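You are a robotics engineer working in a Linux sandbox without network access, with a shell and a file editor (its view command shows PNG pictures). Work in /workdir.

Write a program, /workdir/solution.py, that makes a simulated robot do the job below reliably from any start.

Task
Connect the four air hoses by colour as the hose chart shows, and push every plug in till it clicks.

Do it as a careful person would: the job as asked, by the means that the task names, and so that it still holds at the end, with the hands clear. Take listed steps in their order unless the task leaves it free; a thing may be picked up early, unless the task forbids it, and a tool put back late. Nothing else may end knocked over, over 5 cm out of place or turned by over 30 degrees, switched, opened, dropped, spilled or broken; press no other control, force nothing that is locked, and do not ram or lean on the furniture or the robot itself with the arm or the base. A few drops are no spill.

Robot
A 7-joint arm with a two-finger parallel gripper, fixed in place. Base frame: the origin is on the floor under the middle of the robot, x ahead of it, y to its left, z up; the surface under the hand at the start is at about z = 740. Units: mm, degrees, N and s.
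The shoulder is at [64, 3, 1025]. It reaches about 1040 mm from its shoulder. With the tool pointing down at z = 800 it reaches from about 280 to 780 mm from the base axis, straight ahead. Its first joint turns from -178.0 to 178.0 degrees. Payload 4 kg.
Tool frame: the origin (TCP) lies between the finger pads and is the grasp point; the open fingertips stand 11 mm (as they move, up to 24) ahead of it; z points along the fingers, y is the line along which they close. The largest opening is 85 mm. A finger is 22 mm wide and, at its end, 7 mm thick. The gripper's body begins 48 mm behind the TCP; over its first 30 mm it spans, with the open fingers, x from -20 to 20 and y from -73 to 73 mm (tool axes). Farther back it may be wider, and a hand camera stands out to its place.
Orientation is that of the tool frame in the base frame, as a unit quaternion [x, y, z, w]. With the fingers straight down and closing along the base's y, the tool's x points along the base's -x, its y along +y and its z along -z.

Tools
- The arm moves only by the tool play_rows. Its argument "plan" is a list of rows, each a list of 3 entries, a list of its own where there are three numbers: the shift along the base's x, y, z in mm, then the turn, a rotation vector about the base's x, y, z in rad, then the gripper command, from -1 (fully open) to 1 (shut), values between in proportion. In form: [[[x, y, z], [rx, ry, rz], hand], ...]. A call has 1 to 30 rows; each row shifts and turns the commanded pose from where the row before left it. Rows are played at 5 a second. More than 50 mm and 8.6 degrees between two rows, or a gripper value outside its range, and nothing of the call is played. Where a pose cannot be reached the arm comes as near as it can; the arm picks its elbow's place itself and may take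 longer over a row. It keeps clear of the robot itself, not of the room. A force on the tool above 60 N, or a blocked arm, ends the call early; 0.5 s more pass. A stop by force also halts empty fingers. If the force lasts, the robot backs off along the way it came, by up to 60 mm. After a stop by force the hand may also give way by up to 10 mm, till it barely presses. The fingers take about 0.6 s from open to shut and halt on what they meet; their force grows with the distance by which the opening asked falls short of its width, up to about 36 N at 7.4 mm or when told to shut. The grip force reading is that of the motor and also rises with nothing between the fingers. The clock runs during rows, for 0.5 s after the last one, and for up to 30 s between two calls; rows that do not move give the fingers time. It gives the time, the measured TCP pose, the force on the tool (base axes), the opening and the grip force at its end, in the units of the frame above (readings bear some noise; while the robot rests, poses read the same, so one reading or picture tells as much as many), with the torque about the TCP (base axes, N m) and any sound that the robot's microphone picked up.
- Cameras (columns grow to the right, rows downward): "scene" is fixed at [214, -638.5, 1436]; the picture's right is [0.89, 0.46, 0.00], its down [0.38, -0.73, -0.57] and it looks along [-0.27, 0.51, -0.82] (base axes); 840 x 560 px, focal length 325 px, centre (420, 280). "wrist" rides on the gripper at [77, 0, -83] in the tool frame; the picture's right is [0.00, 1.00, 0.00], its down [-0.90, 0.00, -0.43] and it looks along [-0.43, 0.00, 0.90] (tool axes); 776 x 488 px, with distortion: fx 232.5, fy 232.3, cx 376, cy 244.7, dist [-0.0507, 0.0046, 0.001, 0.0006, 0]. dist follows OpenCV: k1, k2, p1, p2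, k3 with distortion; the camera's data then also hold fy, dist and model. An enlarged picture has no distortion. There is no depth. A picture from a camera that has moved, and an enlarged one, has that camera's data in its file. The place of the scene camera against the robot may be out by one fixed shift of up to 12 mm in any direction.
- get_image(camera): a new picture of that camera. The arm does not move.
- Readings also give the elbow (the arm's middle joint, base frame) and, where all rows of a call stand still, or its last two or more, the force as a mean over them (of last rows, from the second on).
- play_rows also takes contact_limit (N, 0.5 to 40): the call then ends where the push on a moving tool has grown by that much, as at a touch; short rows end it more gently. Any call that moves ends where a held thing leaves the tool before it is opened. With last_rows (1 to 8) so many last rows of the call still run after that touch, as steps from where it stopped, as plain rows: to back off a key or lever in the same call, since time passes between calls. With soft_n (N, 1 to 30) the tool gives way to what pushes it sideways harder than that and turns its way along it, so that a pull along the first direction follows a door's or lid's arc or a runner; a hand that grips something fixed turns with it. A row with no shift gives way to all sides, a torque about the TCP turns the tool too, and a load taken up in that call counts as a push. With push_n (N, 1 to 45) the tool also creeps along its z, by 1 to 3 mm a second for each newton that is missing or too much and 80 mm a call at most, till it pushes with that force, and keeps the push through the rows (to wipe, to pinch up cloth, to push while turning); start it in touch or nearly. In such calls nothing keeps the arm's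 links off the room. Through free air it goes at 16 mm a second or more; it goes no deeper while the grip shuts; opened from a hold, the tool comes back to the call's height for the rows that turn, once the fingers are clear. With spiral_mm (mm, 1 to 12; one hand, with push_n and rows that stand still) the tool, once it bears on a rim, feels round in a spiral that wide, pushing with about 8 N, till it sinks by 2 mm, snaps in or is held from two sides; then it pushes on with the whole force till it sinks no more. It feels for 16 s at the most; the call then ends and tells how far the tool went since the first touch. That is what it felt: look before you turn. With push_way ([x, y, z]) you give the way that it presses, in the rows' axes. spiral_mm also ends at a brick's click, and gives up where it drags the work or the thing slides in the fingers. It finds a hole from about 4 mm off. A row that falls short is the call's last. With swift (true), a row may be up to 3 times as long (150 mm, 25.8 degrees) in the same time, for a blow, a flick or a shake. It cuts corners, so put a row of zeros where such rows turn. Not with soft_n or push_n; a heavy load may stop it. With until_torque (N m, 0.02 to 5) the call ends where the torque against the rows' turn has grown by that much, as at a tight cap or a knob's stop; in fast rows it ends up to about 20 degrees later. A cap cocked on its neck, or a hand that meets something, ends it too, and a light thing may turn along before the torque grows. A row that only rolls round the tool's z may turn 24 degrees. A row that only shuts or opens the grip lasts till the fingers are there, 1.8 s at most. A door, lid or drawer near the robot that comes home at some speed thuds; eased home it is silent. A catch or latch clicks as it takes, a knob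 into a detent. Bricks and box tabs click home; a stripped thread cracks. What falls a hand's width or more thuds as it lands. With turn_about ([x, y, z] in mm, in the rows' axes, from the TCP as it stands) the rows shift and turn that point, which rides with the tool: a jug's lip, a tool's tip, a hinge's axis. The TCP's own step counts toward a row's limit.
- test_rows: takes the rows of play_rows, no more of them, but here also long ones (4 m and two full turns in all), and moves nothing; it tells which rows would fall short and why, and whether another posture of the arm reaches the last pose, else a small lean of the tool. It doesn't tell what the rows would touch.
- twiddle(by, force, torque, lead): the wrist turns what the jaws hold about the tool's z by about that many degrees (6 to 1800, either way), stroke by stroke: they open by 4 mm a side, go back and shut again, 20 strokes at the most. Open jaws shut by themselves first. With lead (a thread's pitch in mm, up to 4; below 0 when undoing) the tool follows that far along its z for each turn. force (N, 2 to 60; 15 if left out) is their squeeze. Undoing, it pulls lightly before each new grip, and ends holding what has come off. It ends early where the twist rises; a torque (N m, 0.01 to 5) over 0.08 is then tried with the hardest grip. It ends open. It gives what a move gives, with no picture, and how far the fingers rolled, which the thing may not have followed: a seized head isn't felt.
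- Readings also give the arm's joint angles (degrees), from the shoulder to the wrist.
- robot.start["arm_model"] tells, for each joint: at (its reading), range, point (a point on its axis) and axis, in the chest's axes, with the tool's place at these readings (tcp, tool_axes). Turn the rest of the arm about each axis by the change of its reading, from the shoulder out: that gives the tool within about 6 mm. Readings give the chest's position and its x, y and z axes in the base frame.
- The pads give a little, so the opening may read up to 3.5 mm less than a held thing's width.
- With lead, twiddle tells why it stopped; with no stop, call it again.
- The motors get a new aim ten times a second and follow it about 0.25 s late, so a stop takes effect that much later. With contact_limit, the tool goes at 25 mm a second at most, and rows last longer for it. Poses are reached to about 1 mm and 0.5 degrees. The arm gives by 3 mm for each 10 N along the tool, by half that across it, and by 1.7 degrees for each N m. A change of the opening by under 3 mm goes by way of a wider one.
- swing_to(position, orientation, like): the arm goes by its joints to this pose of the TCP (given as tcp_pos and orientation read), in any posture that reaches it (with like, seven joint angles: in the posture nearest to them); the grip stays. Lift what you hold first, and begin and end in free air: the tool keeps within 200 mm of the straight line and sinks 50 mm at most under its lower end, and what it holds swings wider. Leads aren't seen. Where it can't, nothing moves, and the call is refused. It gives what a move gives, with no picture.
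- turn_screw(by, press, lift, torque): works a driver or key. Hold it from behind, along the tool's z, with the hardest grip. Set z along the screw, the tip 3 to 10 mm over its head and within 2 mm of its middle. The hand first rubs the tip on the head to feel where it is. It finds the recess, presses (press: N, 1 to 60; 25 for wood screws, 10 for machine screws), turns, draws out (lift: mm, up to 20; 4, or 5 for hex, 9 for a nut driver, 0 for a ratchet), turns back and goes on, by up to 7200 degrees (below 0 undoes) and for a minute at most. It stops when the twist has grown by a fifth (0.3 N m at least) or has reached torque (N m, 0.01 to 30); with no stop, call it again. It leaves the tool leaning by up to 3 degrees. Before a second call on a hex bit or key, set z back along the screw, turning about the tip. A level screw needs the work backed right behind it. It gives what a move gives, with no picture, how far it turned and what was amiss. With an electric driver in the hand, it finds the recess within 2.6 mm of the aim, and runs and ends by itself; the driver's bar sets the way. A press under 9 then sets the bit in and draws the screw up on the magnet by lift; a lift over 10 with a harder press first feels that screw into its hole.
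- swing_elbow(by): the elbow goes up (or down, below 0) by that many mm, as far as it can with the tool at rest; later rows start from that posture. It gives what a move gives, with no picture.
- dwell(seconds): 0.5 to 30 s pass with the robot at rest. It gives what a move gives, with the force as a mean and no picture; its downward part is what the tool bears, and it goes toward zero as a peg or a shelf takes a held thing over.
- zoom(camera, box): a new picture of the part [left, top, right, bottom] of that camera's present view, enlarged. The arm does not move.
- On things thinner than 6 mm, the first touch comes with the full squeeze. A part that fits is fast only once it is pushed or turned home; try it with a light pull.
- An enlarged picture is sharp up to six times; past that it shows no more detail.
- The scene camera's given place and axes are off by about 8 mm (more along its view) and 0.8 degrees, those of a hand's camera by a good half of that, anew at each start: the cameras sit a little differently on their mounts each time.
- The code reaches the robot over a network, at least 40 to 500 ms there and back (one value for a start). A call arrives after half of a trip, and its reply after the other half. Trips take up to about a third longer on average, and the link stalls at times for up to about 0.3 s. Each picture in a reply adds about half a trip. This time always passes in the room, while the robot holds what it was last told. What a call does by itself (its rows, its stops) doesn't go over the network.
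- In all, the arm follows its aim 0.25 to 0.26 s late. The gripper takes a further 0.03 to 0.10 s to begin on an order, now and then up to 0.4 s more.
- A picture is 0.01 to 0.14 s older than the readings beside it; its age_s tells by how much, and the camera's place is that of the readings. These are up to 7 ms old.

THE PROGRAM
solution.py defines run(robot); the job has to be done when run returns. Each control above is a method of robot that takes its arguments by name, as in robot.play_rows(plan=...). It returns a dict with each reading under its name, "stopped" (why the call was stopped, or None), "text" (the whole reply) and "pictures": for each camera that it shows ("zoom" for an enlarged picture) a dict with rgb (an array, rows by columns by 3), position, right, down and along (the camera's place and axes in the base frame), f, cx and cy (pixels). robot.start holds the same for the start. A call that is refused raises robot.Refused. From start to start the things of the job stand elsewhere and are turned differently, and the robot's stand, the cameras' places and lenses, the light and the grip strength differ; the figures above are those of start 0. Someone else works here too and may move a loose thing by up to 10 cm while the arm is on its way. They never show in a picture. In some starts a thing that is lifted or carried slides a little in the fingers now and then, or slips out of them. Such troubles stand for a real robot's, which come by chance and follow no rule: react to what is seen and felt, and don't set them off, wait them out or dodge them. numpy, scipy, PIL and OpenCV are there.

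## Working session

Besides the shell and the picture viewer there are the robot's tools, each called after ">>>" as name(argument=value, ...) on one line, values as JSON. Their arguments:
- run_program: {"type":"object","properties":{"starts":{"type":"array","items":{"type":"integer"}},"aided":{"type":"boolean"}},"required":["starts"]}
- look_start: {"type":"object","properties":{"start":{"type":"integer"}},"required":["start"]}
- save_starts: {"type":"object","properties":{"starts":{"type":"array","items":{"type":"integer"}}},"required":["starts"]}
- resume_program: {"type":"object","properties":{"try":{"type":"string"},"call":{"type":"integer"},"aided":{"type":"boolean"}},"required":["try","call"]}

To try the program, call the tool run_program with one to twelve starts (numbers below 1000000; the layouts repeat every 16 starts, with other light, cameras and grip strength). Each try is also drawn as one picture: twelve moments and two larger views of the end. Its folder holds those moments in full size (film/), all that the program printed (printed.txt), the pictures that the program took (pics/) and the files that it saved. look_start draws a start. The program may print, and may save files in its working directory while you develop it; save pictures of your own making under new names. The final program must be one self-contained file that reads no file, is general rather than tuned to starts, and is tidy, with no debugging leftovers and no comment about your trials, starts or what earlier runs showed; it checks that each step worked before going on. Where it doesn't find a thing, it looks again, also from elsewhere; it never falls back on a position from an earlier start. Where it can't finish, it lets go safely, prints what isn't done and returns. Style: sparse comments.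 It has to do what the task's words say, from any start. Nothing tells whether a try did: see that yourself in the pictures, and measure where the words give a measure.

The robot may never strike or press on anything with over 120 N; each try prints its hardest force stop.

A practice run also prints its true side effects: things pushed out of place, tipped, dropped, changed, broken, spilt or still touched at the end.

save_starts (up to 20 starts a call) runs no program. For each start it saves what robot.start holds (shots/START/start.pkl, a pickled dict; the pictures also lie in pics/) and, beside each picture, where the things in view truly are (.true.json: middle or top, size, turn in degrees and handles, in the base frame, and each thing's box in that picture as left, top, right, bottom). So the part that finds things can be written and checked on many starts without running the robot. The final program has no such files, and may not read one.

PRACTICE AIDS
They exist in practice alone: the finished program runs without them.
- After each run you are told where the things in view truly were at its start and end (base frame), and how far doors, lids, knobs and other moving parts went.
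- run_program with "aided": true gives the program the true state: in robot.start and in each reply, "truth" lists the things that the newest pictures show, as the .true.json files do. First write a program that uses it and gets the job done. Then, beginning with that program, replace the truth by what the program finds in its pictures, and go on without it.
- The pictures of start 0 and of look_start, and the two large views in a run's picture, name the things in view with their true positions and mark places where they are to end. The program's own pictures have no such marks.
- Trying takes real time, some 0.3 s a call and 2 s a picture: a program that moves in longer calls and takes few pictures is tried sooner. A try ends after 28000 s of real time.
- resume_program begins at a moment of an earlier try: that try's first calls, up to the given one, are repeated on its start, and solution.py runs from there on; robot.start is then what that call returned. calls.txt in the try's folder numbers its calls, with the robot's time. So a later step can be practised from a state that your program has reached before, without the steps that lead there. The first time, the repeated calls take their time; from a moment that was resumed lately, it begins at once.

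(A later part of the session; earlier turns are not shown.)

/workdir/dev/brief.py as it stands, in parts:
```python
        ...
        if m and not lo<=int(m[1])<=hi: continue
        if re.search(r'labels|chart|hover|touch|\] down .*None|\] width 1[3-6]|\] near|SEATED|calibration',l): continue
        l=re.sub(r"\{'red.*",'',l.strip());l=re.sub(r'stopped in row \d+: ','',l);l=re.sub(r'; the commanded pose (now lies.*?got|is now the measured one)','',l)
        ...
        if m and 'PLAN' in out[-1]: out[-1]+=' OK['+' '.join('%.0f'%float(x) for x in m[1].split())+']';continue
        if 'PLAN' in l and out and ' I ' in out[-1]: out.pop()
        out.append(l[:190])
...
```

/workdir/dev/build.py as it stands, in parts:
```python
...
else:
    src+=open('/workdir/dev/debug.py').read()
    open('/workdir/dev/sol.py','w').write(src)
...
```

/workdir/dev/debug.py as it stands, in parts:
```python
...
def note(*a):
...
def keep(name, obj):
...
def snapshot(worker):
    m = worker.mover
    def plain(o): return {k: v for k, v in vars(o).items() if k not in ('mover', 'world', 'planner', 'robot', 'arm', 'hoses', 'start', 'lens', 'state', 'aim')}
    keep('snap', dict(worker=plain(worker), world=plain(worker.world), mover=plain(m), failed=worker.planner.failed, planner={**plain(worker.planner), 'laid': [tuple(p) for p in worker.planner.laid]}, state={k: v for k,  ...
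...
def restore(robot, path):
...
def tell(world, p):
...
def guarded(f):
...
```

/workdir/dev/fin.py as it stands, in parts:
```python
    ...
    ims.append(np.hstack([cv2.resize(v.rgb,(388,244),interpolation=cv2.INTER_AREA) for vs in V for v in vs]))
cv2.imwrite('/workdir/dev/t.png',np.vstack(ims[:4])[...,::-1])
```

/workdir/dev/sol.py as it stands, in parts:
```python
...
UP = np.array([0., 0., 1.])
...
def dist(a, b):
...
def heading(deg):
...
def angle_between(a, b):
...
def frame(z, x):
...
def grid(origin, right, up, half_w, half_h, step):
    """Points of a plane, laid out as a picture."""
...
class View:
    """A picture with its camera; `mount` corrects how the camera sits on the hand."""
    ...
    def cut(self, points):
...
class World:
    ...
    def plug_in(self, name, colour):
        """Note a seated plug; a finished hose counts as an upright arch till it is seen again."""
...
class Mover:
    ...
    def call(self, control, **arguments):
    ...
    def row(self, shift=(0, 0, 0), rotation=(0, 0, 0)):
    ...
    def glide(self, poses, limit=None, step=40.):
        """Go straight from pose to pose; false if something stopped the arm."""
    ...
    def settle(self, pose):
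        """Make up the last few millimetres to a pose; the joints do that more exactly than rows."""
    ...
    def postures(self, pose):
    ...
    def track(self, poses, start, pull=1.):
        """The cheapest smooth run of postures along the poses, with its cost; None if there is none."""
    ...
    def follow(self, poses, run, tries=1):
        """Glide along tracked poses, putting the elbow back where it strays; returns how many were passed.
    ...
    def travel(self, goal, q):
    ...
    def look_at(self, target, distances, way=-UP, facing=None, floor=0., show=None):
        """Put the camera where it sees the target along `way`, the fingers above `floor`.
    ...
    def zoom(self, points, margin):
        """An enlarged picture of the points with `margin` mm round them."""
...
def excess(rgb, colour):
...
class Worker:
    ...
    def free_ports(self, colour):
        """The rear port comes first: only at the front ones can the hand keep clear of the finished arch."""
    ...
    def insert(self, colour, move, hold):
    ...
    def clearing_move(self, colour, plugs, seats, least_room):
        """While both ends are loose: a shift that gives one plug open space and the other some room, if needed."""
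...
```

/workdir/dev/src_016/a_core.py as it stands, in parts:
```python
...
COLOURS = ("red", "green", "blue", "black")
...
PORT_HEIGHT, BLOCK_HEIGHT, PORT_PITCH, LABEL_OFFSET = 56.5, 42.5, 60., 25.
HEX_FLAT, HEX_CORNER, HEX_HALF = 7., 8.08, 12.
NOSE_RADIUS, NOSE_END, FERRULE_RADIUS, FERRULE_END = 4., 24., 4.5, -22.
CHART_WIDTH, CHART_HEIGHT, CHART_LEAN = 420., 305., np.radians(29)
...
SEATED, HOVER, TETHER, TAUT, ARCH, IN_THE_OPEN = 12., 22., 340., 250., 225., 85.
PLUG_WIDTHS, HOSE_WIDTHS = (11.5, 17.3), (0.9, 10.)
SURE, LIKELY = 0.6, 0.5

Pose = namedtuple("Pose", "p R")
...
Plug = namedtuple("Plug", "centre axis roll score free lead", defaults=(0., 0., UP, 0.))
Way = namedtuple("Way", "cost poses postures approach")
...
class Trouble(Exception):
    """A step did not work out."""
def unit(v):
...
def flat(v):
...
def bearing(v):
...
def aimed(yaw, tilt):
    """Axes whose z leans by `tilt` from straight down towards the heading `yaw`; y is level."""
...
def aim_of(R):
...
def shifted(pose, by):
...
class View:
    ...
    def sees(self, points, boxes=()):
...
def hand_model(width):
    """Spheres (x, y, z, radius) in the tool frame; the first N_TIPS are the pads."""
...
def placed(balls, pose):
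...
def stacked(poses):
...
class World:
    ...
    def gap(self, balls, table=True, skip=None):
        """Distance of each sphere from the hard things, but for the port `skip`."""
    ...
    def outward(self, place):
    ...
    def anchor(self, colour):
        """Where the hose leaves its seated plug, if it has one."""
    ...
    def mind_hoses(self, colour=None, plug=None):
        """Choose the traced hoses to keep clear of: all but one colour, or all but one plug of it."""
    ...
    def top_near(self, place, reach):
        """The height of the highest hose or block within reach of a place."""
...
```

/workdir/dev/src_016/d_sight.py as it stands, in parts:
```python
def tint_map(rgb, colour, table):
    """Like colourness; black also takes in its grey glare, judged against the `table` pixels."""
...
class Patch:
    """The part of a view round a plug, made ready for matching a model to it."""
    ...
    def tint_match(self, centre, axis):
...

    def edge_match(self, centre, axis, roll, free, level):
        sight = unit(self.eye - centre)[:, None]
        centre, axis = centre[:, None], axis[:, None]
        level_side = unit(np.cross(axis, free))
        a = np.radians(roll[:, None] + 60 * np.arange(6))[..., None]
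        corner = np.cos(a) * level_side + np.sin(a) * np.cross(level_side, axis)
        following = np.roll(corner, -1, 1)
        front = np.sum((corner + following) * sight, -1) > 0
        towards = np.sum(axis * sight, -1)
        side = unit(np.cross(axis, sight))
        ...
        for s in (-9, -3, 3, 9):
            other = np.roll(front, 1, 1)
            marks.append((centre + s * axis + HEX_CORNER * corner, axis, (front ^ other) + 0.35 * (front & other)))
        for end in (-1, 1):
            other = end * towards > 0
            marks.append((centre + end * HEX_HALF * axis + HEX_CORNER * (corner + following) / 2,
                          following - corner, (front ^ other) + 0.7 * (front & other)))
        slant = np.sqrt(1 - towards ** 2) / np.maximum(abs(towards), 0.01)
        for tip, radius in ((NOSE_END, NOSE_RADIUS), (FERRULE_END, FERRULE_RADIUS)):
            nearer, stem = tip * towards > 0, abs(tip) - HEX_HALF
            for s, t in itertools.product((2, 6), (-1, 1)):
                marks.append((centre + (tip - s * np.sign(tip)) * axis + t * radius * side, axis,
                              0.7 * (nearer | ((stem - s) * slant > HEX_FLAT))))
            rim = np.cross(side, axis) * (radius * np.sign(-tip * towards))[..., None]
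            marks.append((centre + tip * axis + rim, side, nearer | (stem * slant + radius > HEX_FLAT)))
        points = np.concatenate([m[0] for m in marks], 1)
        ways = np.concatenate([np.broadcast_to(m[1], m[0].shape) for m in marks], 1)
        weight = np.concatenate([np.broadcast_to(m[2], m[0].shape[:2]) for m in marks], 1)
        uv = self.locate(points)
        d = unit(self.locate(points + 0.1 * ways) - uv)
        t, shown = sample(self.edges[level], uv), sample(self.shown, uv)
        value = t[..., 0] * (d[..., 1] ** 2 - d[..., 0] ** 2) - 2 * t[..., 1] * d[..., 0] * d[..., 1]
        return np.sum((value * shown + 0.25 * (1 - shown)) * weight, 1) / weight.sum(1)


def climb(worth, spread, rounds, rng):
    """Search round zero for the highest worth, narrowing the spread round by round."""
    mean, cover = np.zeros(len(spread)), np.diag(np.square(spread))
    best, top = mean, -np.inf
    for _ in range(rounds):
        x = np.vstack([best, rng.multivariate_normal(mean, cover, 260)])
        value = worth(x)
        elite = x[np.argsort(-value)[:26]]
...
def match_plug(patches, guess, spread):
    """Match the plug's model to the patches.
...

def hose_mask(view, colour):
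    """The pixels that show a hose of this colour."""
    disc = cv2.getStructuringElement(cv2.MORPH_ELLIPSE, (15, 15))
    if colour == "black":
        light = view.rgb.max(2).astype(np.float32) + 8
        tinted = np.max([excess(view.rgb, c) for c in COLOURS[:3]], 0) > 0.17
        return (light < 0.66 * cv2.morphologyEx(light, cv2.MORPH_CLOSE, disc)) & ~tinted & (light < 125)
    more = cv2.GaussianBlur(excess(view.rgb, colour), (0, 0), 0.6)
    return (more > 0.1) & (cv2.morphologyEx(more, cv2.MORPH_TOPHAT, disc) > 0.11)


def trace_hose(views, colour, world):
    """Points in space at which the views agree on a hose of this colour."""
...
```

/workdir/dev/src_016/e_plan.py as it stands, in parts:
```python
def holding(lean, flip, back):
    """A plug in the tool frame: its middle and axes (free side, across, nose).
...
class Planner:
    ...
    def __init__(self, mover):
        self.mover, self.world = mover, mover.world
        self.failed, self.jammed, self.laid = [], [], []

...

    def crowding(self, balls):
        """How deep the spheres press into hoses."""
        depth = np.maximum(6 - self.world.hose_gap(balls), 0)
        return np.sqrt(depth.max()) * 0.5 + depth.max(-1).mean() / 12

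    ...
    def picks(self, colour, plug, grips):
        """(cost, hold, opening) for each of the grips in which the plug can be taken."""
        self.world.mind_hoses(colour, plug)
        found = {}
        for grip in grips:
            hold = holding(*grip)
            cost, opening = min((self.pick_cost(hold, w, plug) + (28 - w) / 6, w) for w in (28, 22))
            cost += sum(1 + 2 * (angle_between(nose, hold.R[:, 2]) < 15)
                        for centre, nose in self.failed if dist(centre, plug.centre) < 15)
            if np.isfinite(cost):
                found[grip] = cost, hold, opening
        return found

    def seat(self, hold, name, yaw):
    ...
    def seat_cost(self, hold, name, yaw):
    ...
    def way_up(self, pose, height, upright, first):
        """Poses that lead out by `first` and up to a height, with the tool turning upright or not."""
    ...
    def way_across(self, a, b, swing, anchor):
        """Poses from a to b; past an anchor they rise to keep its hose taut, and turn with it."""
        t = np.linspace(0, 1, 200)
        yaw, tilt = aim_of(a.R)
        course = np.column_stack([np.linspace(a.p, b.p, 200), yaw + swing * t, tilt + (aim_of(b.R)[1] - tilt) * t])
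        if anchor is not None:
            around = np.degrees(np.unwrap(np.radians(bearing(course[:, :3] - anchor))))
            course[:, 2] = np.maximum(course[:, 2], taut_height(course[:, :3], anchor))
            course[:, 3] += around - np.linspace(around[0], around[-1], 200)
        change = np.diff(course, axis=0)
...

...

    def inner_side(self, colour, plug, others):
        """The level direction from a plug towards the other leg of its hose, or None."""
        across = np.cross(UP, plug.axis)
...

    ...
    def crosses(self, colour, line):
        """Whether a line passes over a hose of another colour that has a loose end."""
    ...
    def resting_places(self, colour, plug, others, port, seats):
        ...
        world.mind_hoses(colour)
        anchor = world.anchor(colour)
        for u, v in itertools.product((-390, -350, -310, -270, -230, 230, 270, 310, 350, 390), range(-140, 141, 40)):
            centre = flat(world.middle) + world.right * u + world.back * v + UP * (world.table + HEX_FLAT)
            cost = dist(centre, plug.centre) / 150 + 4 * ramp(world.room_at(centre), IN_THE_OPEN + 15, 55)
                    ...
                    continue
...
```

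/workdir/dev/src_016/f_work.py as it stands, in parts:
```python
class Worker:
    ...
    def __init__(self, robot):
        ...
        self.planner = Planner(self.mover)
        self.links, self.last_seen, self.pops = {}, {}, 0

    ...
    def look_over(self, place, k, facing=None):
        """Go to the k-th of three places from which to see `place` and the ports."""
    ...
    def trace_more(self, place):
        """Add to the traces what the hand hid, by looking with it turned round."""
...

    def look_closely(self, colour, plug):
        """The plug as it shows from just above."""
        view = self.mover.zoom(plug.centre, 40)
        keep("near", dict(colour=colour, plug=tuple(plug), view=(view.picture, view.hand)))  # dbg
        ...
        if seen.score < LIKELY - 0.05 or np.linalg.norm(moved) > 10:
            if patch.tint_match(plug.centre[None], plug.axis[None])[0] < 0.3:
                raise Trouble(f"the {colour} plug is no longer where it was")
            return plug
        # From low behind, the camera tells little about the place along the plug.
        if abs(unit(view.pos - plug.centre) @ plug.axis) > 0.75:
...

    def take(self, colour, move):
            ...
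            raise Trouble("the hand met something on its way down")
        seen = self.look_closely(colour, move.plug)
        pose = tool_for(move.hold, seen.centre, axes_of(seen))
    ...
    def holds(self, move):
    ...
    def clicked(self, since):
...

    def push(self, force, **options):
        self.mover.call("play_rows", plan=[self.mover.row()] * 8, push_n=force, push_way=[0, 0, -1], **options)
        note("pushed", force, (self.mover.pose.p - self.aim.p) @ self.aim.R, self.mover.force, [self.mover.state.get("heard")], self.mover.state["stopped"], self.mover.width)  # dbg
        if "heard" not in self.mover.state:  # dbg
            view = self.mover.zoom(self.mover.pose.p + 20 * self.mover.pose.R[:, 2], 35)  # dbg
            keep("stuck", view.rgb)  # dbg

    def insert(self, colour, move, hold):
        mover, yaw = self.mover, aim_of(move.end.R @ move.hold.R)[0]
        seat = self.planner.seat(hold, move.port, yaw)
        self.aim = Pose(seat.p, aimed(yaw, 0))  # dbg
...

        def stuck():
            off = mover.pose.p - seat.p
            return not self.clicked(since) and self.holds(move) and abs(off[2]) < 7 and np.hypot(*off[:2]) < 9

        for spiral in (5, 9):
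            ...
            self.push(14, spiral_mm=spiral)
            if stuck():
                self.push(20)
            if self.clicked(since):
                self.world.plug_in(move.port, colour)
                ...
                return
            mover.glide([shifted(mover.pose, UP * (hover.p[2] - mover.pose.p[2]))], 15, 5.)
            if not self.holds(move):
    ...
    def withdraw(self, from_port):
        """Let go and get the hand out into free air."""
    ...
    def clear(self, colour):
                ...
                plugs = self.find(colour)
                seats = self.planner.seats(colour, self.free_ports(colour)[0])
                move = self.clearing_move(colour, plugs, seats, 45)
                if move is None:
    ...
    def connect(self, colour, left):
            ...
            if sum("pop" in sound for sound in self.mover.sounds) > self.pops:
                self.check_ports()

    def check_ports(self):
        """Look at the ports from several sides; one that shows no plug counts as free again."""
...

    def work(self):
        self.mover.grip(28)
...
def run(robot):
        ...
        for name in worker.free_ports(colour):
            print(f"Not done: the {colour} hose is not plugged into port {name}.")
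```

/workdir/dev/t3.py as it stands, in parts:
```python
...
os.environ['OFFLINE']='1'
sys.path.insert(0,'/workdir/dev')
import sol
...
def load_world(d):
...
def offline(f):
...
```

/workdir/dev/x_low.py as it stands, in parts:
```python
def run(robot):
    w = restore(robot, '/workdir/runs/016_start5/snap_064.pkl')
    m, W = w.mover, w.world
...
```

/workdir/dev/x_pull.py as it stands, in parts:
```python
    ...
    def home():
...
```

>>> resume_program(try="016_start5", call=122, aided=true)

```text
start 5: the program ran to its end; ended at 410 s after 57 calls; force stops 0; side effects: none; picture: runs/020_start5/film.png
truly, at the start (base frame, mm): blue air hose middle [537.0, 265.0, 743.0]; blue hose plug middle [545.0, 144.0, 747.0], turned 91.0 degrees; blue hose plug middle [588.0, 156.0, 747.0], turned 114.0 degrees; red air hose middle [457.0, 209.0, 743.0]; red hose plug middle [391.0, 109.0, 747.0], turned 94.0 degrees; red hose plug middle [432.0, 91.0, 747.0], turned 62.0 degrees; green air hose middle [508.0, -375.0, 743.0]; green hose plug middle [424.0, -302.0, 747.0], turned 70.0 degrees; green hose plug middle [453.0, -260.0, 747.0], turned 105.0 degrees; black air hose middle [482.0, -481.0, 743.0]; black hose plug middle [440.0, -367.0, 747.0], turned 54.0 degrees; black hose plug middle [498.0, -359.0, 747.0], turned -82.0 degrees; hose chart middle [733.0, -226.0, 873.0], turned -104.0 degrees
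truly, at the end (base frame, mm): blue air hose middle [537.0, 265.0, 743.0]; blue hose plug middle [545.0, 144.0, 747.0], turned 75.0 degrees; blue hose plug middle [588.0, 156.0, 747.0], turned 114.0 degrees; red air hose middle [467.0, -46.0, 780.0]; red hose plug middle [543.0, -91.0, 809.0], turned 43.0 degrees; red hose plug middle [503.0, 114.0, 747.0], turned 164.0 degrees; green air hose middle [508.0, -375.0, 743.0]; green hose plug middle [424.0, -302.0, 747.0], turned 70.0 degrees; green hose plug middle [453.0, -260.0, 747.0], turned 105.0 degrees; black air hose middle [482.0, -481.0, 743.0]; black hose plug middle [440.0, -367.0, 747.0], turned 54.0 degrees; black hose plug middle [498.0, -359.0, 747.0], turned -82.0 degrees; hose chart middle [733.0, -226.0, 873.0], turned -104.0 degrees
[-2.1  0.4 18.1] ['snap'] 819.4
raised 2.3999999999999773
```

```bash
cd /workdir && cat > dev/t8.py <<'EOF'
import sys; sys.path.insert(0,'/workdir/dev')
from t3 import *
W,mount=load_world('runs/016_start5');ims=[]
for n,p,h in pickle.load(open(glob.glob('runs/020_start5/low_*')[0],'rb')):
    v=View(p,h,mount);c=W.ports[n]+5*UP
    ax=frame(c-v.pos,np.cross(c-v.pos,UP));rg=dist(c,v.pos);half,step=32,0.16
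    im=v.cut(grid(c,ax[:,0],-ax[:,1],half,half,step)).copy()
    def L(p):
        q=(p-v.pos)@ax;return tuple(((q[:2]*rg/q[2]+half)/step).round().astype(int).tolist())
    for r,z in ((9.5,-14),(9.5,-3),(7.7,0)):
        for a in range(0,360,15):
            if heading(float(a))@(v.pos-c)>-30: cv2.circle(im,L(W.ports[n]+r*heading(float(a))+z*UP),1,(255,0,255),-1)
    cv2.putText(im,'%s %.0f %.0f'%(n,rg,angle_between(v.pos-c,UP)),(3,14),0,0.5,(255,0,255),1);ims.append(im)
ims=[ims[i] for i in np.arange(len(ims)).reshape(-1,3).T.ravel()];k=len(ims)//3
cv2.imwrite('dev/t.png',np.vstack([np.hstack(ims[i:i+k]) for i in range(0,len(ims),k)])[...,::-1])
EOF
python3 dev/t8.py
```

```text
(no output)
```

View /workdir/dev/t.png

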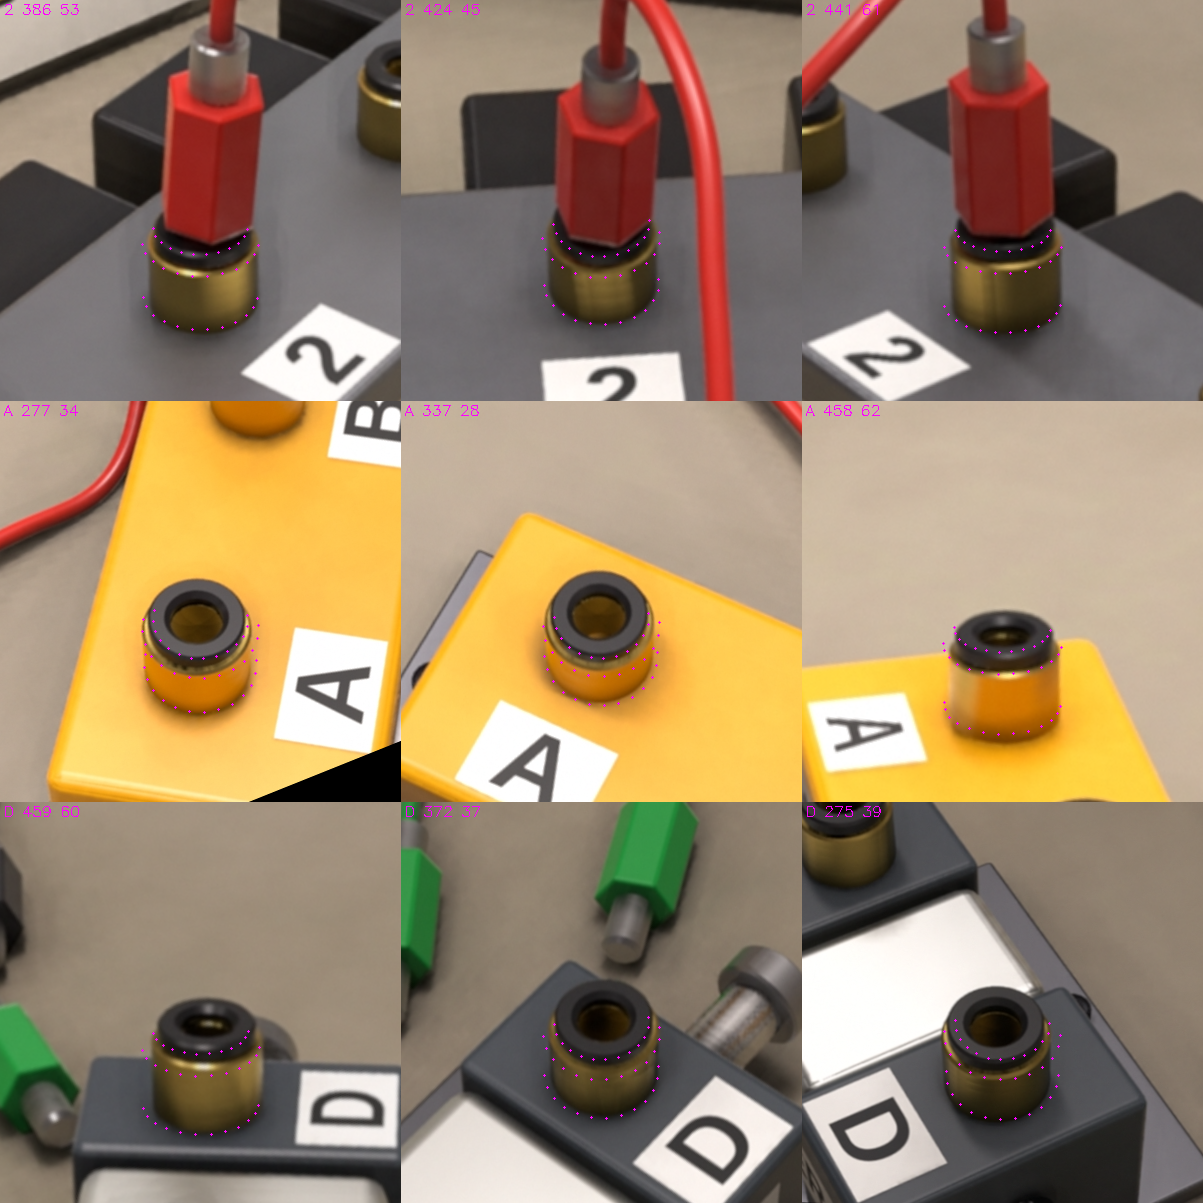

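```bash
cd /workdir && python3 - <<'EOF'
import re
def sub(f,a,b):
    s=open(f).read(); assert s.count(a)==1,(f,a,s.count(a)); open(f,'w').write(s.replace(a,b))
sub('src/a_core.py','NOSE_RADIUS, NOSE_END,','SLEEVE_RADIUS, COLLAR_HEIGHT = 8.8, 3.\nNOSE_RADIUS, NOSE_END,')
f='src/d_sight.py'
sub(f,'''    def edge_match(self, centre, axis, roll, free, level):
''','''    def edge_match(self, centre, axis, roll, free, level, nose=True):
''')
sub(f,'''((NOSE_END, NOSE_RADIUS), (FERRULE_END, FERRULE_RADIUS)):''','''[(FERRULE_END, FERRULE_RADIUS)] + [(NOSE_END, NOSE_RADIUS)] * nose:''')
sub(f,'''nearer | (stem * slant + radius > HEX_FLAT)))
        points =''','''nearer | (stem * slant + radius > HEX_FLAT)))
        return self.agreement(marks, level)

    def align_on_port(self, top):
        """Move the camera so that a port's sleeve is where the picture shows it; returns how well it fits."""
        front = bearing(self.eye - top)
        shifts = grid(np.zeros(3), heading(front + 90), UP, 2, 2, 0.2).reshape(-1, 1, 3)
        rim, sides = heading(front + np.linspace(-60, 60, 7)), heading(front + np.array([-90, 90]))
        marks = [(top + shifts + SLEEVE_RADIUS * rim - UP * depth, np.cross(UP, rim), 1)
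                 for depth in (COLLAR_HEIGHT, PORT_HEIGHT - BLOCK_HEIGHT)]
        marks += [(top + shifts + SLEEVE_RADIUS * sides - UP * depth, UP, 1) for depth in (5, 8, 11)]
        fit = self.agreement(marks, 1)
        self.eye = self.eye - shifts[fit.argmax(), 0]
        return fit.max()

    def agreement(self, marks, level):
        """How well the picture's edges follow the marks (places, directions, weights) of each candidate."""
        points =''')
sub(f,'''def hose_mask(view, colour):''','''def plug_rise(patches, top):
    """How far a plug in a port stands above its seat, and how well the patches show that."""
    def worth(x):
        axis = unit(np.column_stack([np.radians(x[:, 1:3]), -np.ones(len(x))]))
        centre = top + flat(x[:, [4, 5, 5]]) - axis * (SEATED + x[:, :1])
        return np.mean([p.edge_match(centre, axis, x[:, 3], heading(0.), 1, False) for p in patches], 0)

    leans = np.linspace(-4, 4, 5)
    x = np.array(list(itertools.product(np.arange(-1, 4.5, 0.5), leans, leans, range(0, 60, 6), [0], [0])))
    best = x[worth(x).argmax()]
    more, score = climb(lambda x: worth(best + x), [0.3, 1, 1, 3, 0.4, 0.4], 6, np.random.default_rng(0))
    return best[0] + more[0], score


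def hose_beside(view, plug, opening):
    """Whether a hose lies so close beside a plug that the fingers would close on both."""
    across = unit(np.cross(plug.free, plug.axis))
    points = grid(plug.centre - 4 * (plug.axis + UP), plug.axis, across, 14, 30, 0.5)
    rgb, shown, aside = view.cut(points), view.sees(points), (points - plug.centre) @ across
    tint = np.max([tint_map(rgb, colour, shown) for colour in COLOURS], 0)
    hose = ndimage.binary_opening((tint > 0.6) & shown & (abs(aside) > 9.5), np.ones((7, 7)))
    return np.sum(hose & (abs(aside) < opening / 2 - 1)) > 60


def hose_mask(view, colour):''')
f='src/e_plan.py'
sub(f,'self.failed, self.jammed, self.laid = [], [], []','self.failed, self.jammed, self.laid, self.hemmed = [], [], [], []')
sub(f,'''            if np.isfinite(cost):
                found[grip] = cost, hold, opening''','''            if np.isfinite(cost):
                found[grip] = cost + 8 * self.is_hemmed(plug), hold, opening''')
sub(f,'''    def crowding(self, balls):''','''    def is_hemmed(self, plug):
        return any(dist(centre, plug.centre) < 8 for centre in self.hemmed)

    def crowding(self, balls):''')
sub(f,'''        anchor = world.anchor(colour)
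        for u, v in''','''        anchor = world.anchor(colour)
        own_side = world.outward(np.mean([p.centre for p in (plug, *others)], 0))
        for u, v in''')
sub(f,'''            if anchor is not None:
                if dist(centre, anchor) > TETHER - 35:''','''            if anchor is None:
                cost += 15 * (world.outward(centre) @ own_side < 0)
            else:
                if dist(centre, anchor) > TETHER - 35:''')
sub(f,'''    def inner_side(self''','''    def way_to_seated(self, name):
        """The best Way from free air to a grip on the plug in a port."""
        world, found = self.world, []
        world.mind_hoses(world.seated[name], Plug(world.ports[name] + SEATED * UP, -UP))
        height = world.top_near(world.ports[name], 250) + 50
        grips = sorted((self.seat_cost(holding(*grip), name, yaw), grip, yaw)
                       for grip in self.GRIPS for yaw in np.arange(0, 360, 10.))
        for (cost, grip, yaw), upright in itertools.product(grips[:30], (0, 1)):
            pose = self.seat(holding(*grip), name, yaw)
            poses = self.way_up(pose, height, upright, -40 * pose.R[:, 2])[::-1] + [pose]
            hand = placed(hand_model(26), stacked(poses))
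            run = np.isfinite(cost) and world.gap(hand, skip=name).min() > 5 and self.mover.track(poses, self.mover.joints, 0.3)
            if run:
                found.append(Way(cost + 3 * self.crowding(hand + [0, 0, 0, 6]) + run[1] / 4, poses, run[0], None))
        if not found:
            raise Trouble(f"the plug in port {name} cannot be reached")
        return min(found, key=lambda way: way.cost)

    def inner_side(self''')
f='src/f_work.py'
sub(f,'''    def look_closely(self, colour, plug):
        """The plug as it shows from just above."""
        view =''','''    def look_closely(self, colour, plug, opening):
        """The plug as it shows from just above."""
        view =''')
sub(f,'''            if patch.tint_match(plug.centre[None], plug.axis[None])[0] < 0.3:
                raise Trouble(f"the {colour} plug is no longer where it was")
            return plug
''','''            there = seen.score > 0.35 and np.linalg.norm(moved) < 4
            hidden = min(map(self.world.room_at, np.linspace(view.pos, plug.centre, 30)[:-4])) < 4
            if not (there or hidden or patch.tint_match(plug.centre[None], plug.axis[None])[0] > 0.3):
                raise Trouble(f"the {colour} plug is no longer where it was")
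            return plug
        if hose_beside(view, seen, opening) and not self.planner.is_hemmed(plug):
            self.planner.hemmed.append(plug.centre)
            raise Trouble(f"a hose lies right beside the {colour} plug")
''')
sub(f,'self.look_closely(colour, move.plug)','self.look_closely(colour, move.plug, move.opening)')
s=open(f).read()
a=s.index('    def push(self');b=s.index('    def insert(self')
s=s[:a]+'''    def push(self, force, **options):
        self.mover.call("play_rows", plan=[self.mover.row()] * 8, push_n=force, push_way=[0, 0, -1], **options)
        if force > 5: note("pushed", force, (self.mover.pose.p - self.aim.p) @ self.aim.R, self.mover.force, [self.mover.state.get("heard")], self.mover.state["stopped"], self.mover.width)  # dbg

    def press(self):
        """Push the held plug firmly down, then take the load off."""
        self.push(20)
        self.push(2)

'''+s[b:]
open(f,'w').write(s)
sub(f,'''        def stuck():
            off = mover.pose.p - seat.p
            return not self.clicked(since) and self.holds(move) and abs(off[2]) < 7 and np.hypot(*off[:2]) < 9
''','''        def sunk():
            off = mover.pose.p - seat.p
            return self.holds(move) and abs(off[2]) < 9 and np.hypot(*off[:2]) < 9
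''')
sub(f,'''            if stuck():
                self.push(20)
            if self.clicked(since):''','''            if sunk() or self.clicked(since):
                self.press()
            # So deep down, the plug has slid back and the fingers bear on the port.
            if sunk() and not self.clicked(since) and mover.pose.p[2] < seat.p[2] - 3:
                note("REGRIP")  # dbg
                mover.grip(24)
                mover.glide([shifted(mover.pose, 8 * UP)])
                mover.grip(0)
                self.press()
            if self.clicked(since):''')
sub(f,'''            mover.glide([shifted(mover.pose, UP * (hover.p[2]''','''            keep("stuck", mover.zoom(mover.pose.p + 20 * mover.pose.R[:, 2], 35).rgb)  # dbg
            mover.glide([shifted(mover.pose, UP * (hover.p[2]''')
s=open(f).read()
a=s.index('    def check_ports(self');b=s.index('    def work(self')
s=s[:a]+'''    def port_patches(self):
        """For each plug in a port, how it shows from both sides and from the front."""
        world, mover = self.world, self.mover
        patches, ports = {name: [] for name in world.seated}, np.array(list(world.ports.values()))
        for aside, onward in ((1.3, 0.75), (0.2, 1.1), (-1.3, 0.75)):
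            try:
                mover.look_at(world.middle, (380, 430, 480), aside * world.right + onward * world.back - UP,
                              None, world.table + 260, ports)
            except Trouble:
                continue
            for name, colour in world.seated.items():
                centre = world.ports[name] + SEATED * UP
                view = mover.zoom(centre, 40)
                self.dbg.append((name, colour, view.picture, view.hand))  # dbg
                if view.sees(centre + np.outer([-20, 0, 20], UP)[None]).all():
                    patches[name].append(Patch(view, centre, colour))
        return patches

    def check_ports(self):
        """Count a port that shows no plug as free again; returns how far the others' plugs stand out."""
        world, rises = self.world, {}
        pops = sum("pop" in sound for sound in self.mover.sounds)
        self.dbg = []  # dbg
        for name, patches in self.port_patches().items():
            top = world.ports[name]
            match = max((p.tint_match((top + SEATED * UP)[None], -UP[None])[0] for p in patches), default=1)
            patches = [p for p in patches if p.align_on_port(top) > 0.35]
            if match < (0.42 if pops > self.pops else 0.15):
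                self.last_seen[world.seated.pop(name)] = flat(world.middle) + UP * world.table
            else:
                rises[name] = plug_rise(patches, top)[0] if patches else np.inf
            note("CHECK", name, match, len(patches), rises.get(name))  # dbg
        keep("check", self.dbg)  # dbg
        self.pops = pops
        return rises

    def press_home(self, name):
        """Take hold of a plug in its port again and push it down."""
        mover, world, top = self.mover, self.world, self.world.ports[name]
        views = [self.look_over(top, k) for k in range(3)]
        world.traces = {c: trace_hose(views, c, world) for c in COLOURS}
        self.trace_more(top)
        way = self.planner.way_to_seated(name)
        self.aim = Pose(way.poses[-1].p, aimed(0., 0))  # dbg
        note("PLAN press", name, "cost", way.cost, "aim", np.round(aim_of(way.poses[-1].R)))  # dbg
        mover.grip(26)
        world.mind_hoses()
        mover.travel(way.poses[0], way.postures[0])
        try:
            if mover.follow(way.poses[1:], way.postures[1:], 3) < len(way.poses) - 1:
                raise Trouble("the hand met something on its way down")
            mover.settle(way.poses[-1])
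            mover.grip(0)
            if mover.width < PLUG_WIDTHS[0]:
                raise Trouble(f"the fingers missed the plug in port {name}")
            self.press()
        except Trouble:
            self.planner.jammed.append((name, aim_of(way.poses[-1].R)[0]))
            raise
        finally:
            self.withdraw(True)

    def secure(self):
        """A tug at a hose can draw a plug out a little without a sound; push such plugs home again."""
        pressed = set()
        for _ in range(3):
            rises = self.check_ports()
            self.proud = [name for name, rise in rises.items()
                          if rise > PROUD and (name not in pressed or 2 * PROUD < rise < np.inf)]
            if FORCE and not pressed: self.proud = list(rises)  # dbg
            if not self.proud:
                return
            for name in list(self.proud):
                try:
                    self.press_home(name)
                    self.proud.remove(name)
                    pressed.add(name)
                except Trouble as trouble:
                    note("TROUBLE", trouble)  # dbg
                    continue

'''+s[b:]
s=s.replace('''            self.check_ports()
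            if len(self.world.seated) == len(self.world.ports):''','''            self.secure()
            if len(self.world.seated) == len(self.world.ports):''')
s=s.replace("self.links, self.last_seen, self.pops = {}, {}, 0","self.links, self.last_seen, self.proud, self.pops = {}, {}, [], 0")
s=s.replace('''is not plugged into port {name}.")
''','''is not plugged into port {name}.")
    for name in worker.proud:
        print(f"Not done: the plug in port {name} may not be fully home.")
''')
open(f,'w').write(s)
sub('src/a_core.py','SURE, LIKELY = 0.6, 0.5','SURE, LIKELY, PROUD = 0.6, 0.5, 1.')
open('dev/debug.py','a').write('FORCE = True\n')
sub('dev/debug.py',"'state', 'aim')","'state', 'aim', 'dbg')")
EOF
python3 dev/build.py dev; cat > dev/t9.py <<'EOF'
import sys; sys.path.insert(0,'/workdir/dev')
from t3 import *
W,mount=load_world('runs/016_start5');P=[]
for n,p,h in pickle.load(open(glob.glob('runs/020_start5/low_*')[0],'rb')):
    v=View(p,h,mount);pa=Patch(v,W.ports[n]+SEATED*UP,'red');e=pa.eye;s=pa.align_on_port(W.ports[n]);print(n,round(s,2),e-pa.eye)
    if n=='2': P.append(pa);t=time.time();print('   ',plug_rise([pa],W.ports[n]),time.time()-t)
print(plug_rise(P,W.ports['2']))
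ims=[];tot=0
for f in sorted(glob.glob('runs/01[56]_*/near_*.pkl')):
    d=pickle.load(open(f,'rb'));W,mount=load_world(os.path.dirname(f));plug=Plug(*d['plug'])
    if plug.lead: continue
    v=View(*d['view'],mount);seen=match_plug([Patch(v,plug.centre,d['colour'])],plug,(3,3,0,6,0));tot+=1
    if seen.score>0.45 and dist(seen.centre,plug.centre)<10 and hose_beside(v,seen,28):
        im=cv2.resize(v.rgb[...,::-1],(388,244)).copy();cv2.putText(im,f[5:-4],(4,16),0,0.5,(255,0,255),1);ims.append(im)
print(len(ims),'of',tot)
while len(ims)%4: ims.append(ims[0]*0)
cv2.imwrite('dev/t.png',np.vstack([np.hstack(ims[i:i+4]) for i in range(0,min(16,len(ims)),4)]))
EOF
python3 dev/t9.py
```

```text
2 0.58 [-0.47 -0.37  0.6 ]
    (np.float64(1.02299861428593), np.float64(0.5673024465284198)) 0.08200955390930176
A 0.56 [ 0.59  0.12 -1.6 ]
D 0.5 [-1.2 -0.1  1.8]
2 0.61 [-0.01 -0.2  -0.6 ]
    (np.float64(2.766010018850202), np.float64(0.5951416503891166)) 0.10460782051086426
A 0.63 [-0.18  0.36 -0.4 ]
D 0.49 [-0.31 -0.26 -1.  ]
2 0.51 [ 0.32 -0.25 -0.4 ]
    (np.float64(2.1303583916063187), np.float64(0.5811337725139614)) 0.10425567626953125
A 0.48 [ 0.2  -0.04 -0.2 ]
D 0.48 [-0.89  0.46 -1.8 ]
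(np.float64(3.280209739686816), np.float64(0.5482280719314708))
14 of 198
```

View /workdir/dev/t.png

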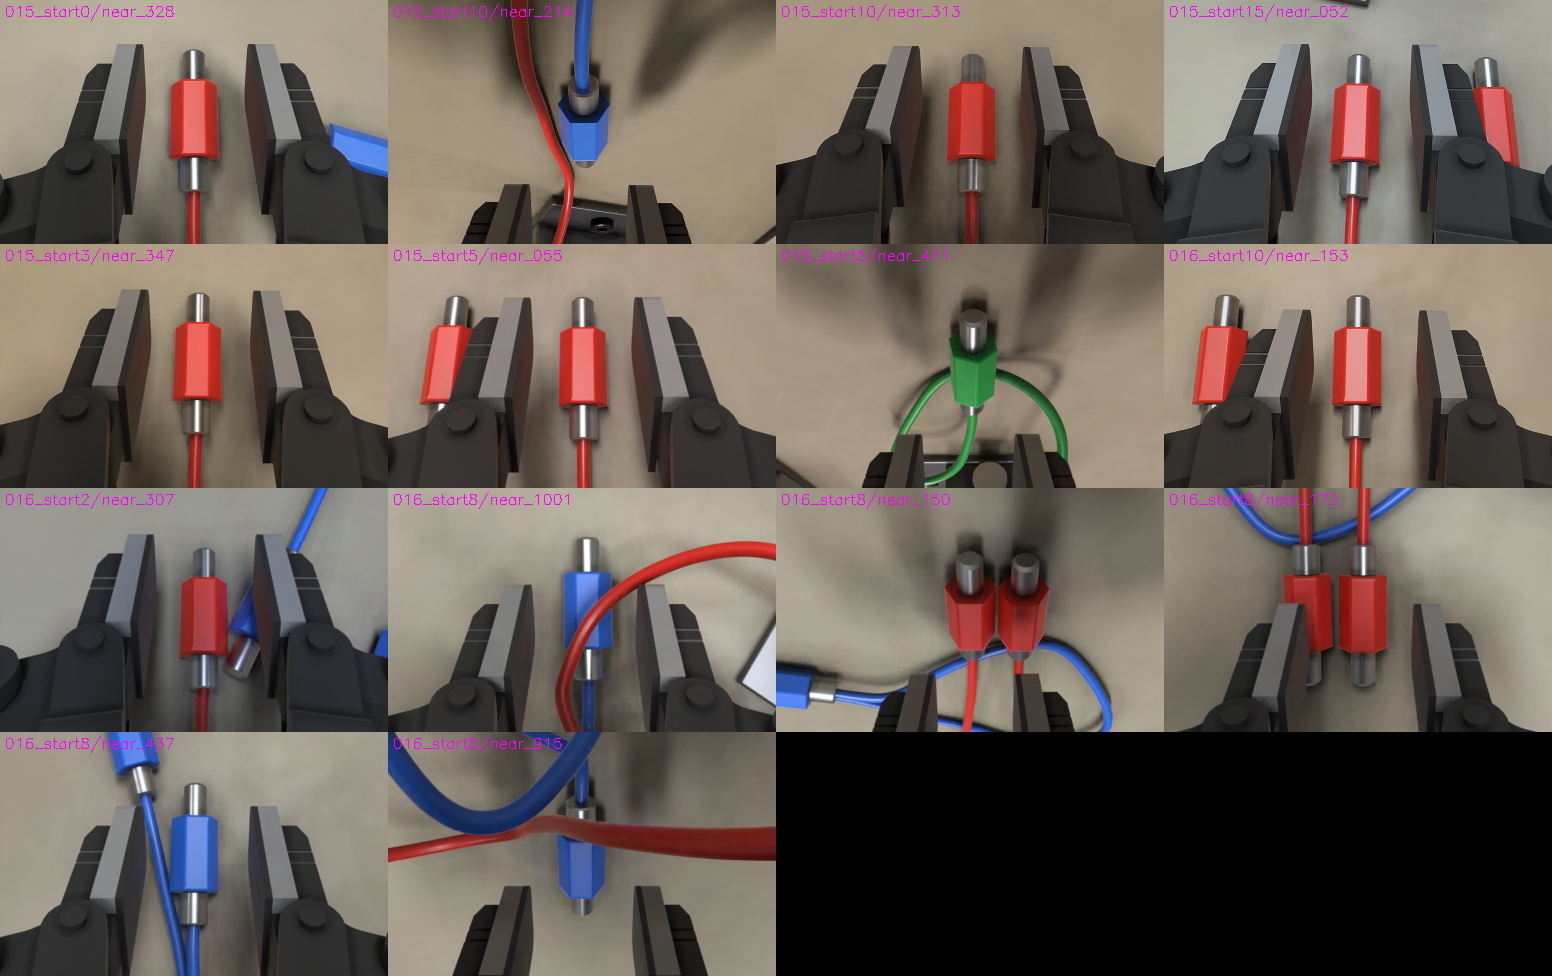

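```bash
cd /workdir && python3 - <<'EOF'
def sub(f,a,b):
    s=open(f).read(); assert s.count(a)==1,(f,a,s.count(a)); open(f,'w').write(s.replace(a,b))
sub('src/d_sight.py','''    tint = np.max([tint_map(rgb, colour, shown) for colour in COLOURS], 0)
    hose = ndimage.binary_opening((tint > 0.6) & shown''','''    tinted = (np.max([excess(rgb, c) for c in COLOURS[:3]], 0) > 0.4) | (tint_map(rgb, "black", shown) > 0.6)
    hose = ndimage.binary_opening(tinted & shown''')
EOF
python3 dev/build.py dev; cat > dev/t8.py <<'EOF'
import sys; sys.path.insert(0,'/workdir/dev')
from t3 import *
W,mount=load_world('runs/016_start5');ims=[]
for n,p,h in pickle.load(open(glob.glob('runs/020_start5/low_*')[0],'rb')):
    v=View(p,h,mount);top=W.ports[n];pa=Patch(v,top,'red')
    front=bearing(v.pos-top);shifts=grid(np.zeros(3),heading(front+90),UP,2.5,2.5,0.1).reshape(-1,1,3)
    rim=heading(front+np.linspace(0,345,24))
    fit=pa.agreement([(top+shifts+r*rim,np.cross(UP,rim),1) for r in (4.4,)]+[(top+shifts+7.7*rim[7:18],np.cross(UP,rim[7:18]),1)],1)
    sh=shifts[fit.argmax(),0]*(n!='2');top=top+sh
    # unrolled front of a cylinder of radius 8.8
    a=heading(front+np.linspace(-88,88,160));z=np.arange(6,-20,-0.05)
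    im=v.cut(top+8.8*a[None]+z[:,None,None]*UP).copy()
    for k in range(-18,6,2): cv2.line(im,(0,int((6-k)*20)),(8,int((6-k)*20)),(255,0,255));cv2.putText(im,str(k),(10,int((6-k)*20)+4),0,0.35,(255,0,255),1)
    cv2.putText(im,'%s %.0f %.1f'%(n,angle_between(v.pos-top,UP),sh[2]),(50,14),0,0.5,(255,0,255),1);ims.append(im)
cv2.imwrite('dev/t.png',np.hstack([ims[i] for i in np.arange(9).reshape(3,3).T.ravel()])[...,::-1])
EOF
python3 dev/t8.py
```

```text
(no output)
```

View /workdir/dev/t.png

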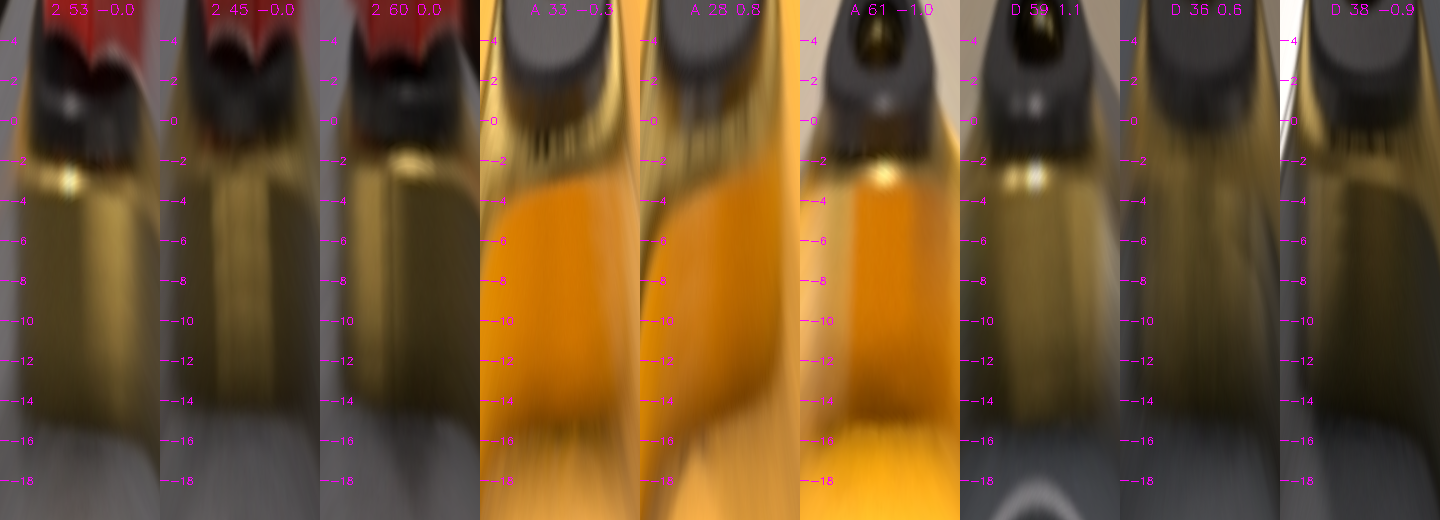

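```bash
cd /workdir && python3 - <<'EOF'
def sub(f,a,b):
    s=open(f).read(); assert s.count(a)==1,(f,a,s.count(a)); open(f,'w').write(s.replace(a,b))
sub('src/d_sight.py','''        marks = [(top + shifts + SLEEVE_RADIUS * rim - UP * depth, np.cross(UP, rim), 1)
                 for depth in (COLLAR_HEIGHT, PORT_HEIGHT - BLOCK_HEIGHT)]''','''        marks = [(top + shifts + radius * rim - UP * depth, np.cross(UP, rim), weight)
                 for radius, depth, weight in ((SLEEVE_RADIUS, SLEEVE_FOOT, 1.5), (COLLAR_RADIUS, COLLAR_FOOT, 0.5))]''')
sub('src/a_core.py','SLEEVE_RADIUS, COLLAR_HEIGHT = 8.8, 3.','SLEEVE_RADIUS, SLEEVE_FOOT, COLLAR_RADIUS, COLLAR_FOOT = 8.8, 15., 7.7, 2.5')
EOF
python3 dev/build.py dev; python3 dev/t9.py; cat > dev/t10.py <<'EOF'
import sys; sys.path.insert(0,'/workdir/dev')
from t3 import *
for f in sys.argv[1:]:
    w,c,plugs=offline(f);t1=time.time()
    plugs=plugs[:len(w.free_ports(c))]
    print(f,c,[tell(w.world,p) for p in plugs],list(w.world.seated))
    w.last_seen[c]=plugs[0].centre if plugs else w.world.middle
    w.mover.picture=lambda:None;w.trace_more=lambda p:0
    seats=w.planner.seats(c,w.free_ports(c)[0])
    move=w.clearing_move(c,plugs,seats,45 if not w.world.seated else 0)
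    if move: note("PLAN", "cost", move.cost, "lean", round(np.degrees(np.arcsin(move.hold.R[2, 2]))), "lead", move.plug.lead, "from", tell(w.world, move.plug), "to", tell(w.world, Plug(move.end.p + move.end.R @ move.hold.p, (move.end.R @ move.hold.R)[:, 2])), "easy", round(move.easy), "top", round(max(q.p[2] for q in move.way.poses) - w.world.middle[2]),'%.1fs'%(time.time()-t1))
EOF
python3 dev/t10.py runs/016_start0/inspect_044.pkl runs/016_start10/inspect_049.pkl runs/016_start3/inspect_047.pkl runs/016_start5/inspect_174.pkl runs/016_start5/inspect_354.pkl 2>&1 | cut -c1-220
```

```text
2 0.75 [-0.47 -0.37 -0.8 ]
    (np.float64(2.6073413142302835), np.float64(0.564118722338786)) 0.12355852127075195
A 0.66 [ 0.39  0.08 -1.6 ]
D 0.72 [-1.2 -0.1  0.4]
2 0.8 [-0.01 -0.2   0.2 ]
    (np.float64(1.6395165666867824), np.float64(0.5939293654908373)) 0.10050845146179199
A 0.68 [-0.18  0.36  0.6 ]
D 0.71 [-0.31 -0.26  0.2 ]
2 0.76 [ 0.47 -0.37  0.2 ]
    (np.float64(1.9251315179901383), np.float64(0.6038680660614563)) 0.09821128845214844
A 0.59 [ 0.   0.  -1.4]
D 0.7 [-0.89  0.46 -1.4 ]
(np.float64(2.8001878790138752), np.float64(0.5302916992945237))
10 of 198
runs/016_start0/inspect_044.pkl blue ['(-134,-58,7|24,0|0.71)', '(-115,-99,7|24,0|0.69)'] []
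[0] PLAN cost 0.58 lean 0 lead 0.0 from (-115,-99,7|24,0|0.69) to (-301,-220,17|15,0|0.00) easy -9 top 30 4.4s
runs/016_start10/inspect_049.pkl blue ['(-139,-30,7|-19,0|0.70)', '(-124,13,7|-19,0|0.77)'] []
[0] PLAN cost 1.59 lean -25 lead 0.0 from (-124,13,7|-19,0|0.77) to (-181,-100,17|15,0|0.00) easy 34 top 30 3.0s
runs/016_start3/inspect_047.pkl blue ['(-151,-23,7|-18,0|0.69)', '(-137,20,7|-18,0|0.71)'] []
[0] PLAN cost 5.79 lean -25 lead 0.0 from (-137,20,7|-18,0|0.71) to (-180,-219,17|-14,0|0.00) easy 4 top 30 4.4s
runs/016_start5/inspect_174.pkl green ['(232,-89,7|-143,0|0.70)', '(275,-117,7|-153,0|0.70)'] ['2', 'A']
[0] PLAN cost 0.59 lean 0 lead 0.0 from (232,-89,7|-143,0|0.70) to (360,-219,17|-150,0|0.00) easy -7 top 30 3.4s
runs/016_start5/inspect_354.pkl black ['(328,-150,7|-86,0|0.62)', '(282,-139,7|-93,-0|0.65)'] ['2', 'A', '3', 'D', '1']
[0] shift 9.01 drag 1.41
[0] PLAN cost 1.41 lean 0 lead 38.0 from (284,-101,7|-93,-0|0.00) to (346,-156,17|-60,0|0.00) easy 33 top 30 7.1s
```

```bash
cd /workdir && python3 - <<'EOF'
def sub(f,a,b):
    s=open(f).read(); assert s.count(a)==1,(f,a,s.count(a)); open(f,'w').write(s.replace(a,b))
sub('src/f_work.py','''                seats = self.planner.seats(colour, self.free_ports(colour)[0])
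                move = self.clearing_move(colour, plugs, seats, 45)''','''                move = self.clearing_move(colour, plugs, {}, 45)''')
sub('src/e_plan.py','''                cost += 15 * (world.outward(centre) @ own_side < 0)
''','''                cost += 15 * (world.outward(centre) @ own_side < 0)
                cost += 1.5 * self.crosses(colour, np.linspace(plug.centre, centre, 30))
''')
sub('dev/t10.py',"seats=w.planner.seats(c,w.free_ports(c)[0])","seats=w.planner.seats(c,w.free_ports(c)[0]) if w.world.seated else {}")
s=open('dev/brief.py').read()
s=s.replace("|SEATED|calibration'","|SEATED|calibration|pushed 20 .*\\[ ?-?[\\d. -]* (1[6-9]|2\\d)\\.?\\d? *\\] \\[None\\] None 1[3-6]|keep failed'")
s=s.replace("        if 'PLAN' in l and out","        if ' CHECK ' in l and out and 'CHECK' in out[-1]: out[-1]+=' |'+l.split('CHECK')[1];continue\n        if 'PLAN' in l and out")
open('dev/brief.py','w').write(s)
EOF
python3 dev/build.py dev; python3 dev/t10.py runs/016_start0/inspect_044.pkl runs/016_start10/inspect_049.pkl runs/016_start3/inspect_047.pkl runs/016_start3/inspect_078.pkl runs/016_start8/inspect_076.pkl 2>&1 | cut -c1-220
cat > dev/x.py <<'EOF'

def run(robot):
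    w = restore(robot, '/workdir/runs/016_start5/snap_064.pkl')
    m, W = w.mover, w.world
    m.state = robot.start; m.opening = 0; w.proud = []
    m.call('play_rows', plan=[m.row()] * 8, push_n=18, push_way=[0, 0, -1]); z0 = m.pose.p[2]
    W.plug_in('2', 'red')
    for _ in range(60):
        if m.pose.p[2] - z0 > 1.5: break
        m.call('play_rows', plan=[m.row((0, 0, 0.6))] + [m.row()] * 3)
    m.call('play_rows', plan=[m.row((0, 0, -5))] + [m.row()] * 3)
    w.withdraw(True)
    guarded(w.secure)
EOF
python3 dev/build.py dev dev/x.py
```

```text
runs/016_start0/inspect_044.pkl blue ['(-134,-58,7|24,0|0.71)', '(-115,-99,7|24,0|0.69)'] []
[0] PLAN cost 0.82 lean 0 lead 0.0 from (-115,-99,7|24,0|0.69) to (-181,-100,17|-15,0|0.00) easy -39 top 30 1.3s
runs/016_start10/inspect_049.pkl blue ['(-139,-30,7|-19,0|0.70)', '(-124,13,7|-19,0|0.77)'] []
[0] PLAN cost 2.27 lean -25 lead 0.0 from (-124,13,7|-19,0|0.77) to (-261,-60,17|-15,0|0.00) easy 4 top 30 1.0s
runs/016_start3/inspect_047.pkl blue ['(-151,-23,7|-18,0|0.69)', '(-137,20,7|-18,0|0.71)'] []
[0] PLAN cost 5.56 lean -25 lead 0.0 from (-137,20,7|-18,0|0.71) to (-180,-59,17|-14,0|0.00) easy 4 top 30 1.3s
runs/016_start3/inspect_078.pkl black ['(277,-167,7|147,0|0.55)', '(252,-205,7|147,-0|0.58)'] []
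[0] PLAN cost 0.9 lean 0 lead 0.0 from (277,-167,7|147,0|0.55) to (360,-219,17|136,0|0.00) easy -12 top 30 1.4s
runs/016_start8/inspect_076.pkl blue ['(-85,-53,7|29,-0|0.63)', '(-63,-92,7|30,0|0.64)'] []
[0] PLAN cost 0.53 lean 0 lead 0.0 from (-85,-53,7|29,-0|0.63) to (-182,-60,17|15,0|0.00) easy -14 top 30 1.1s
```

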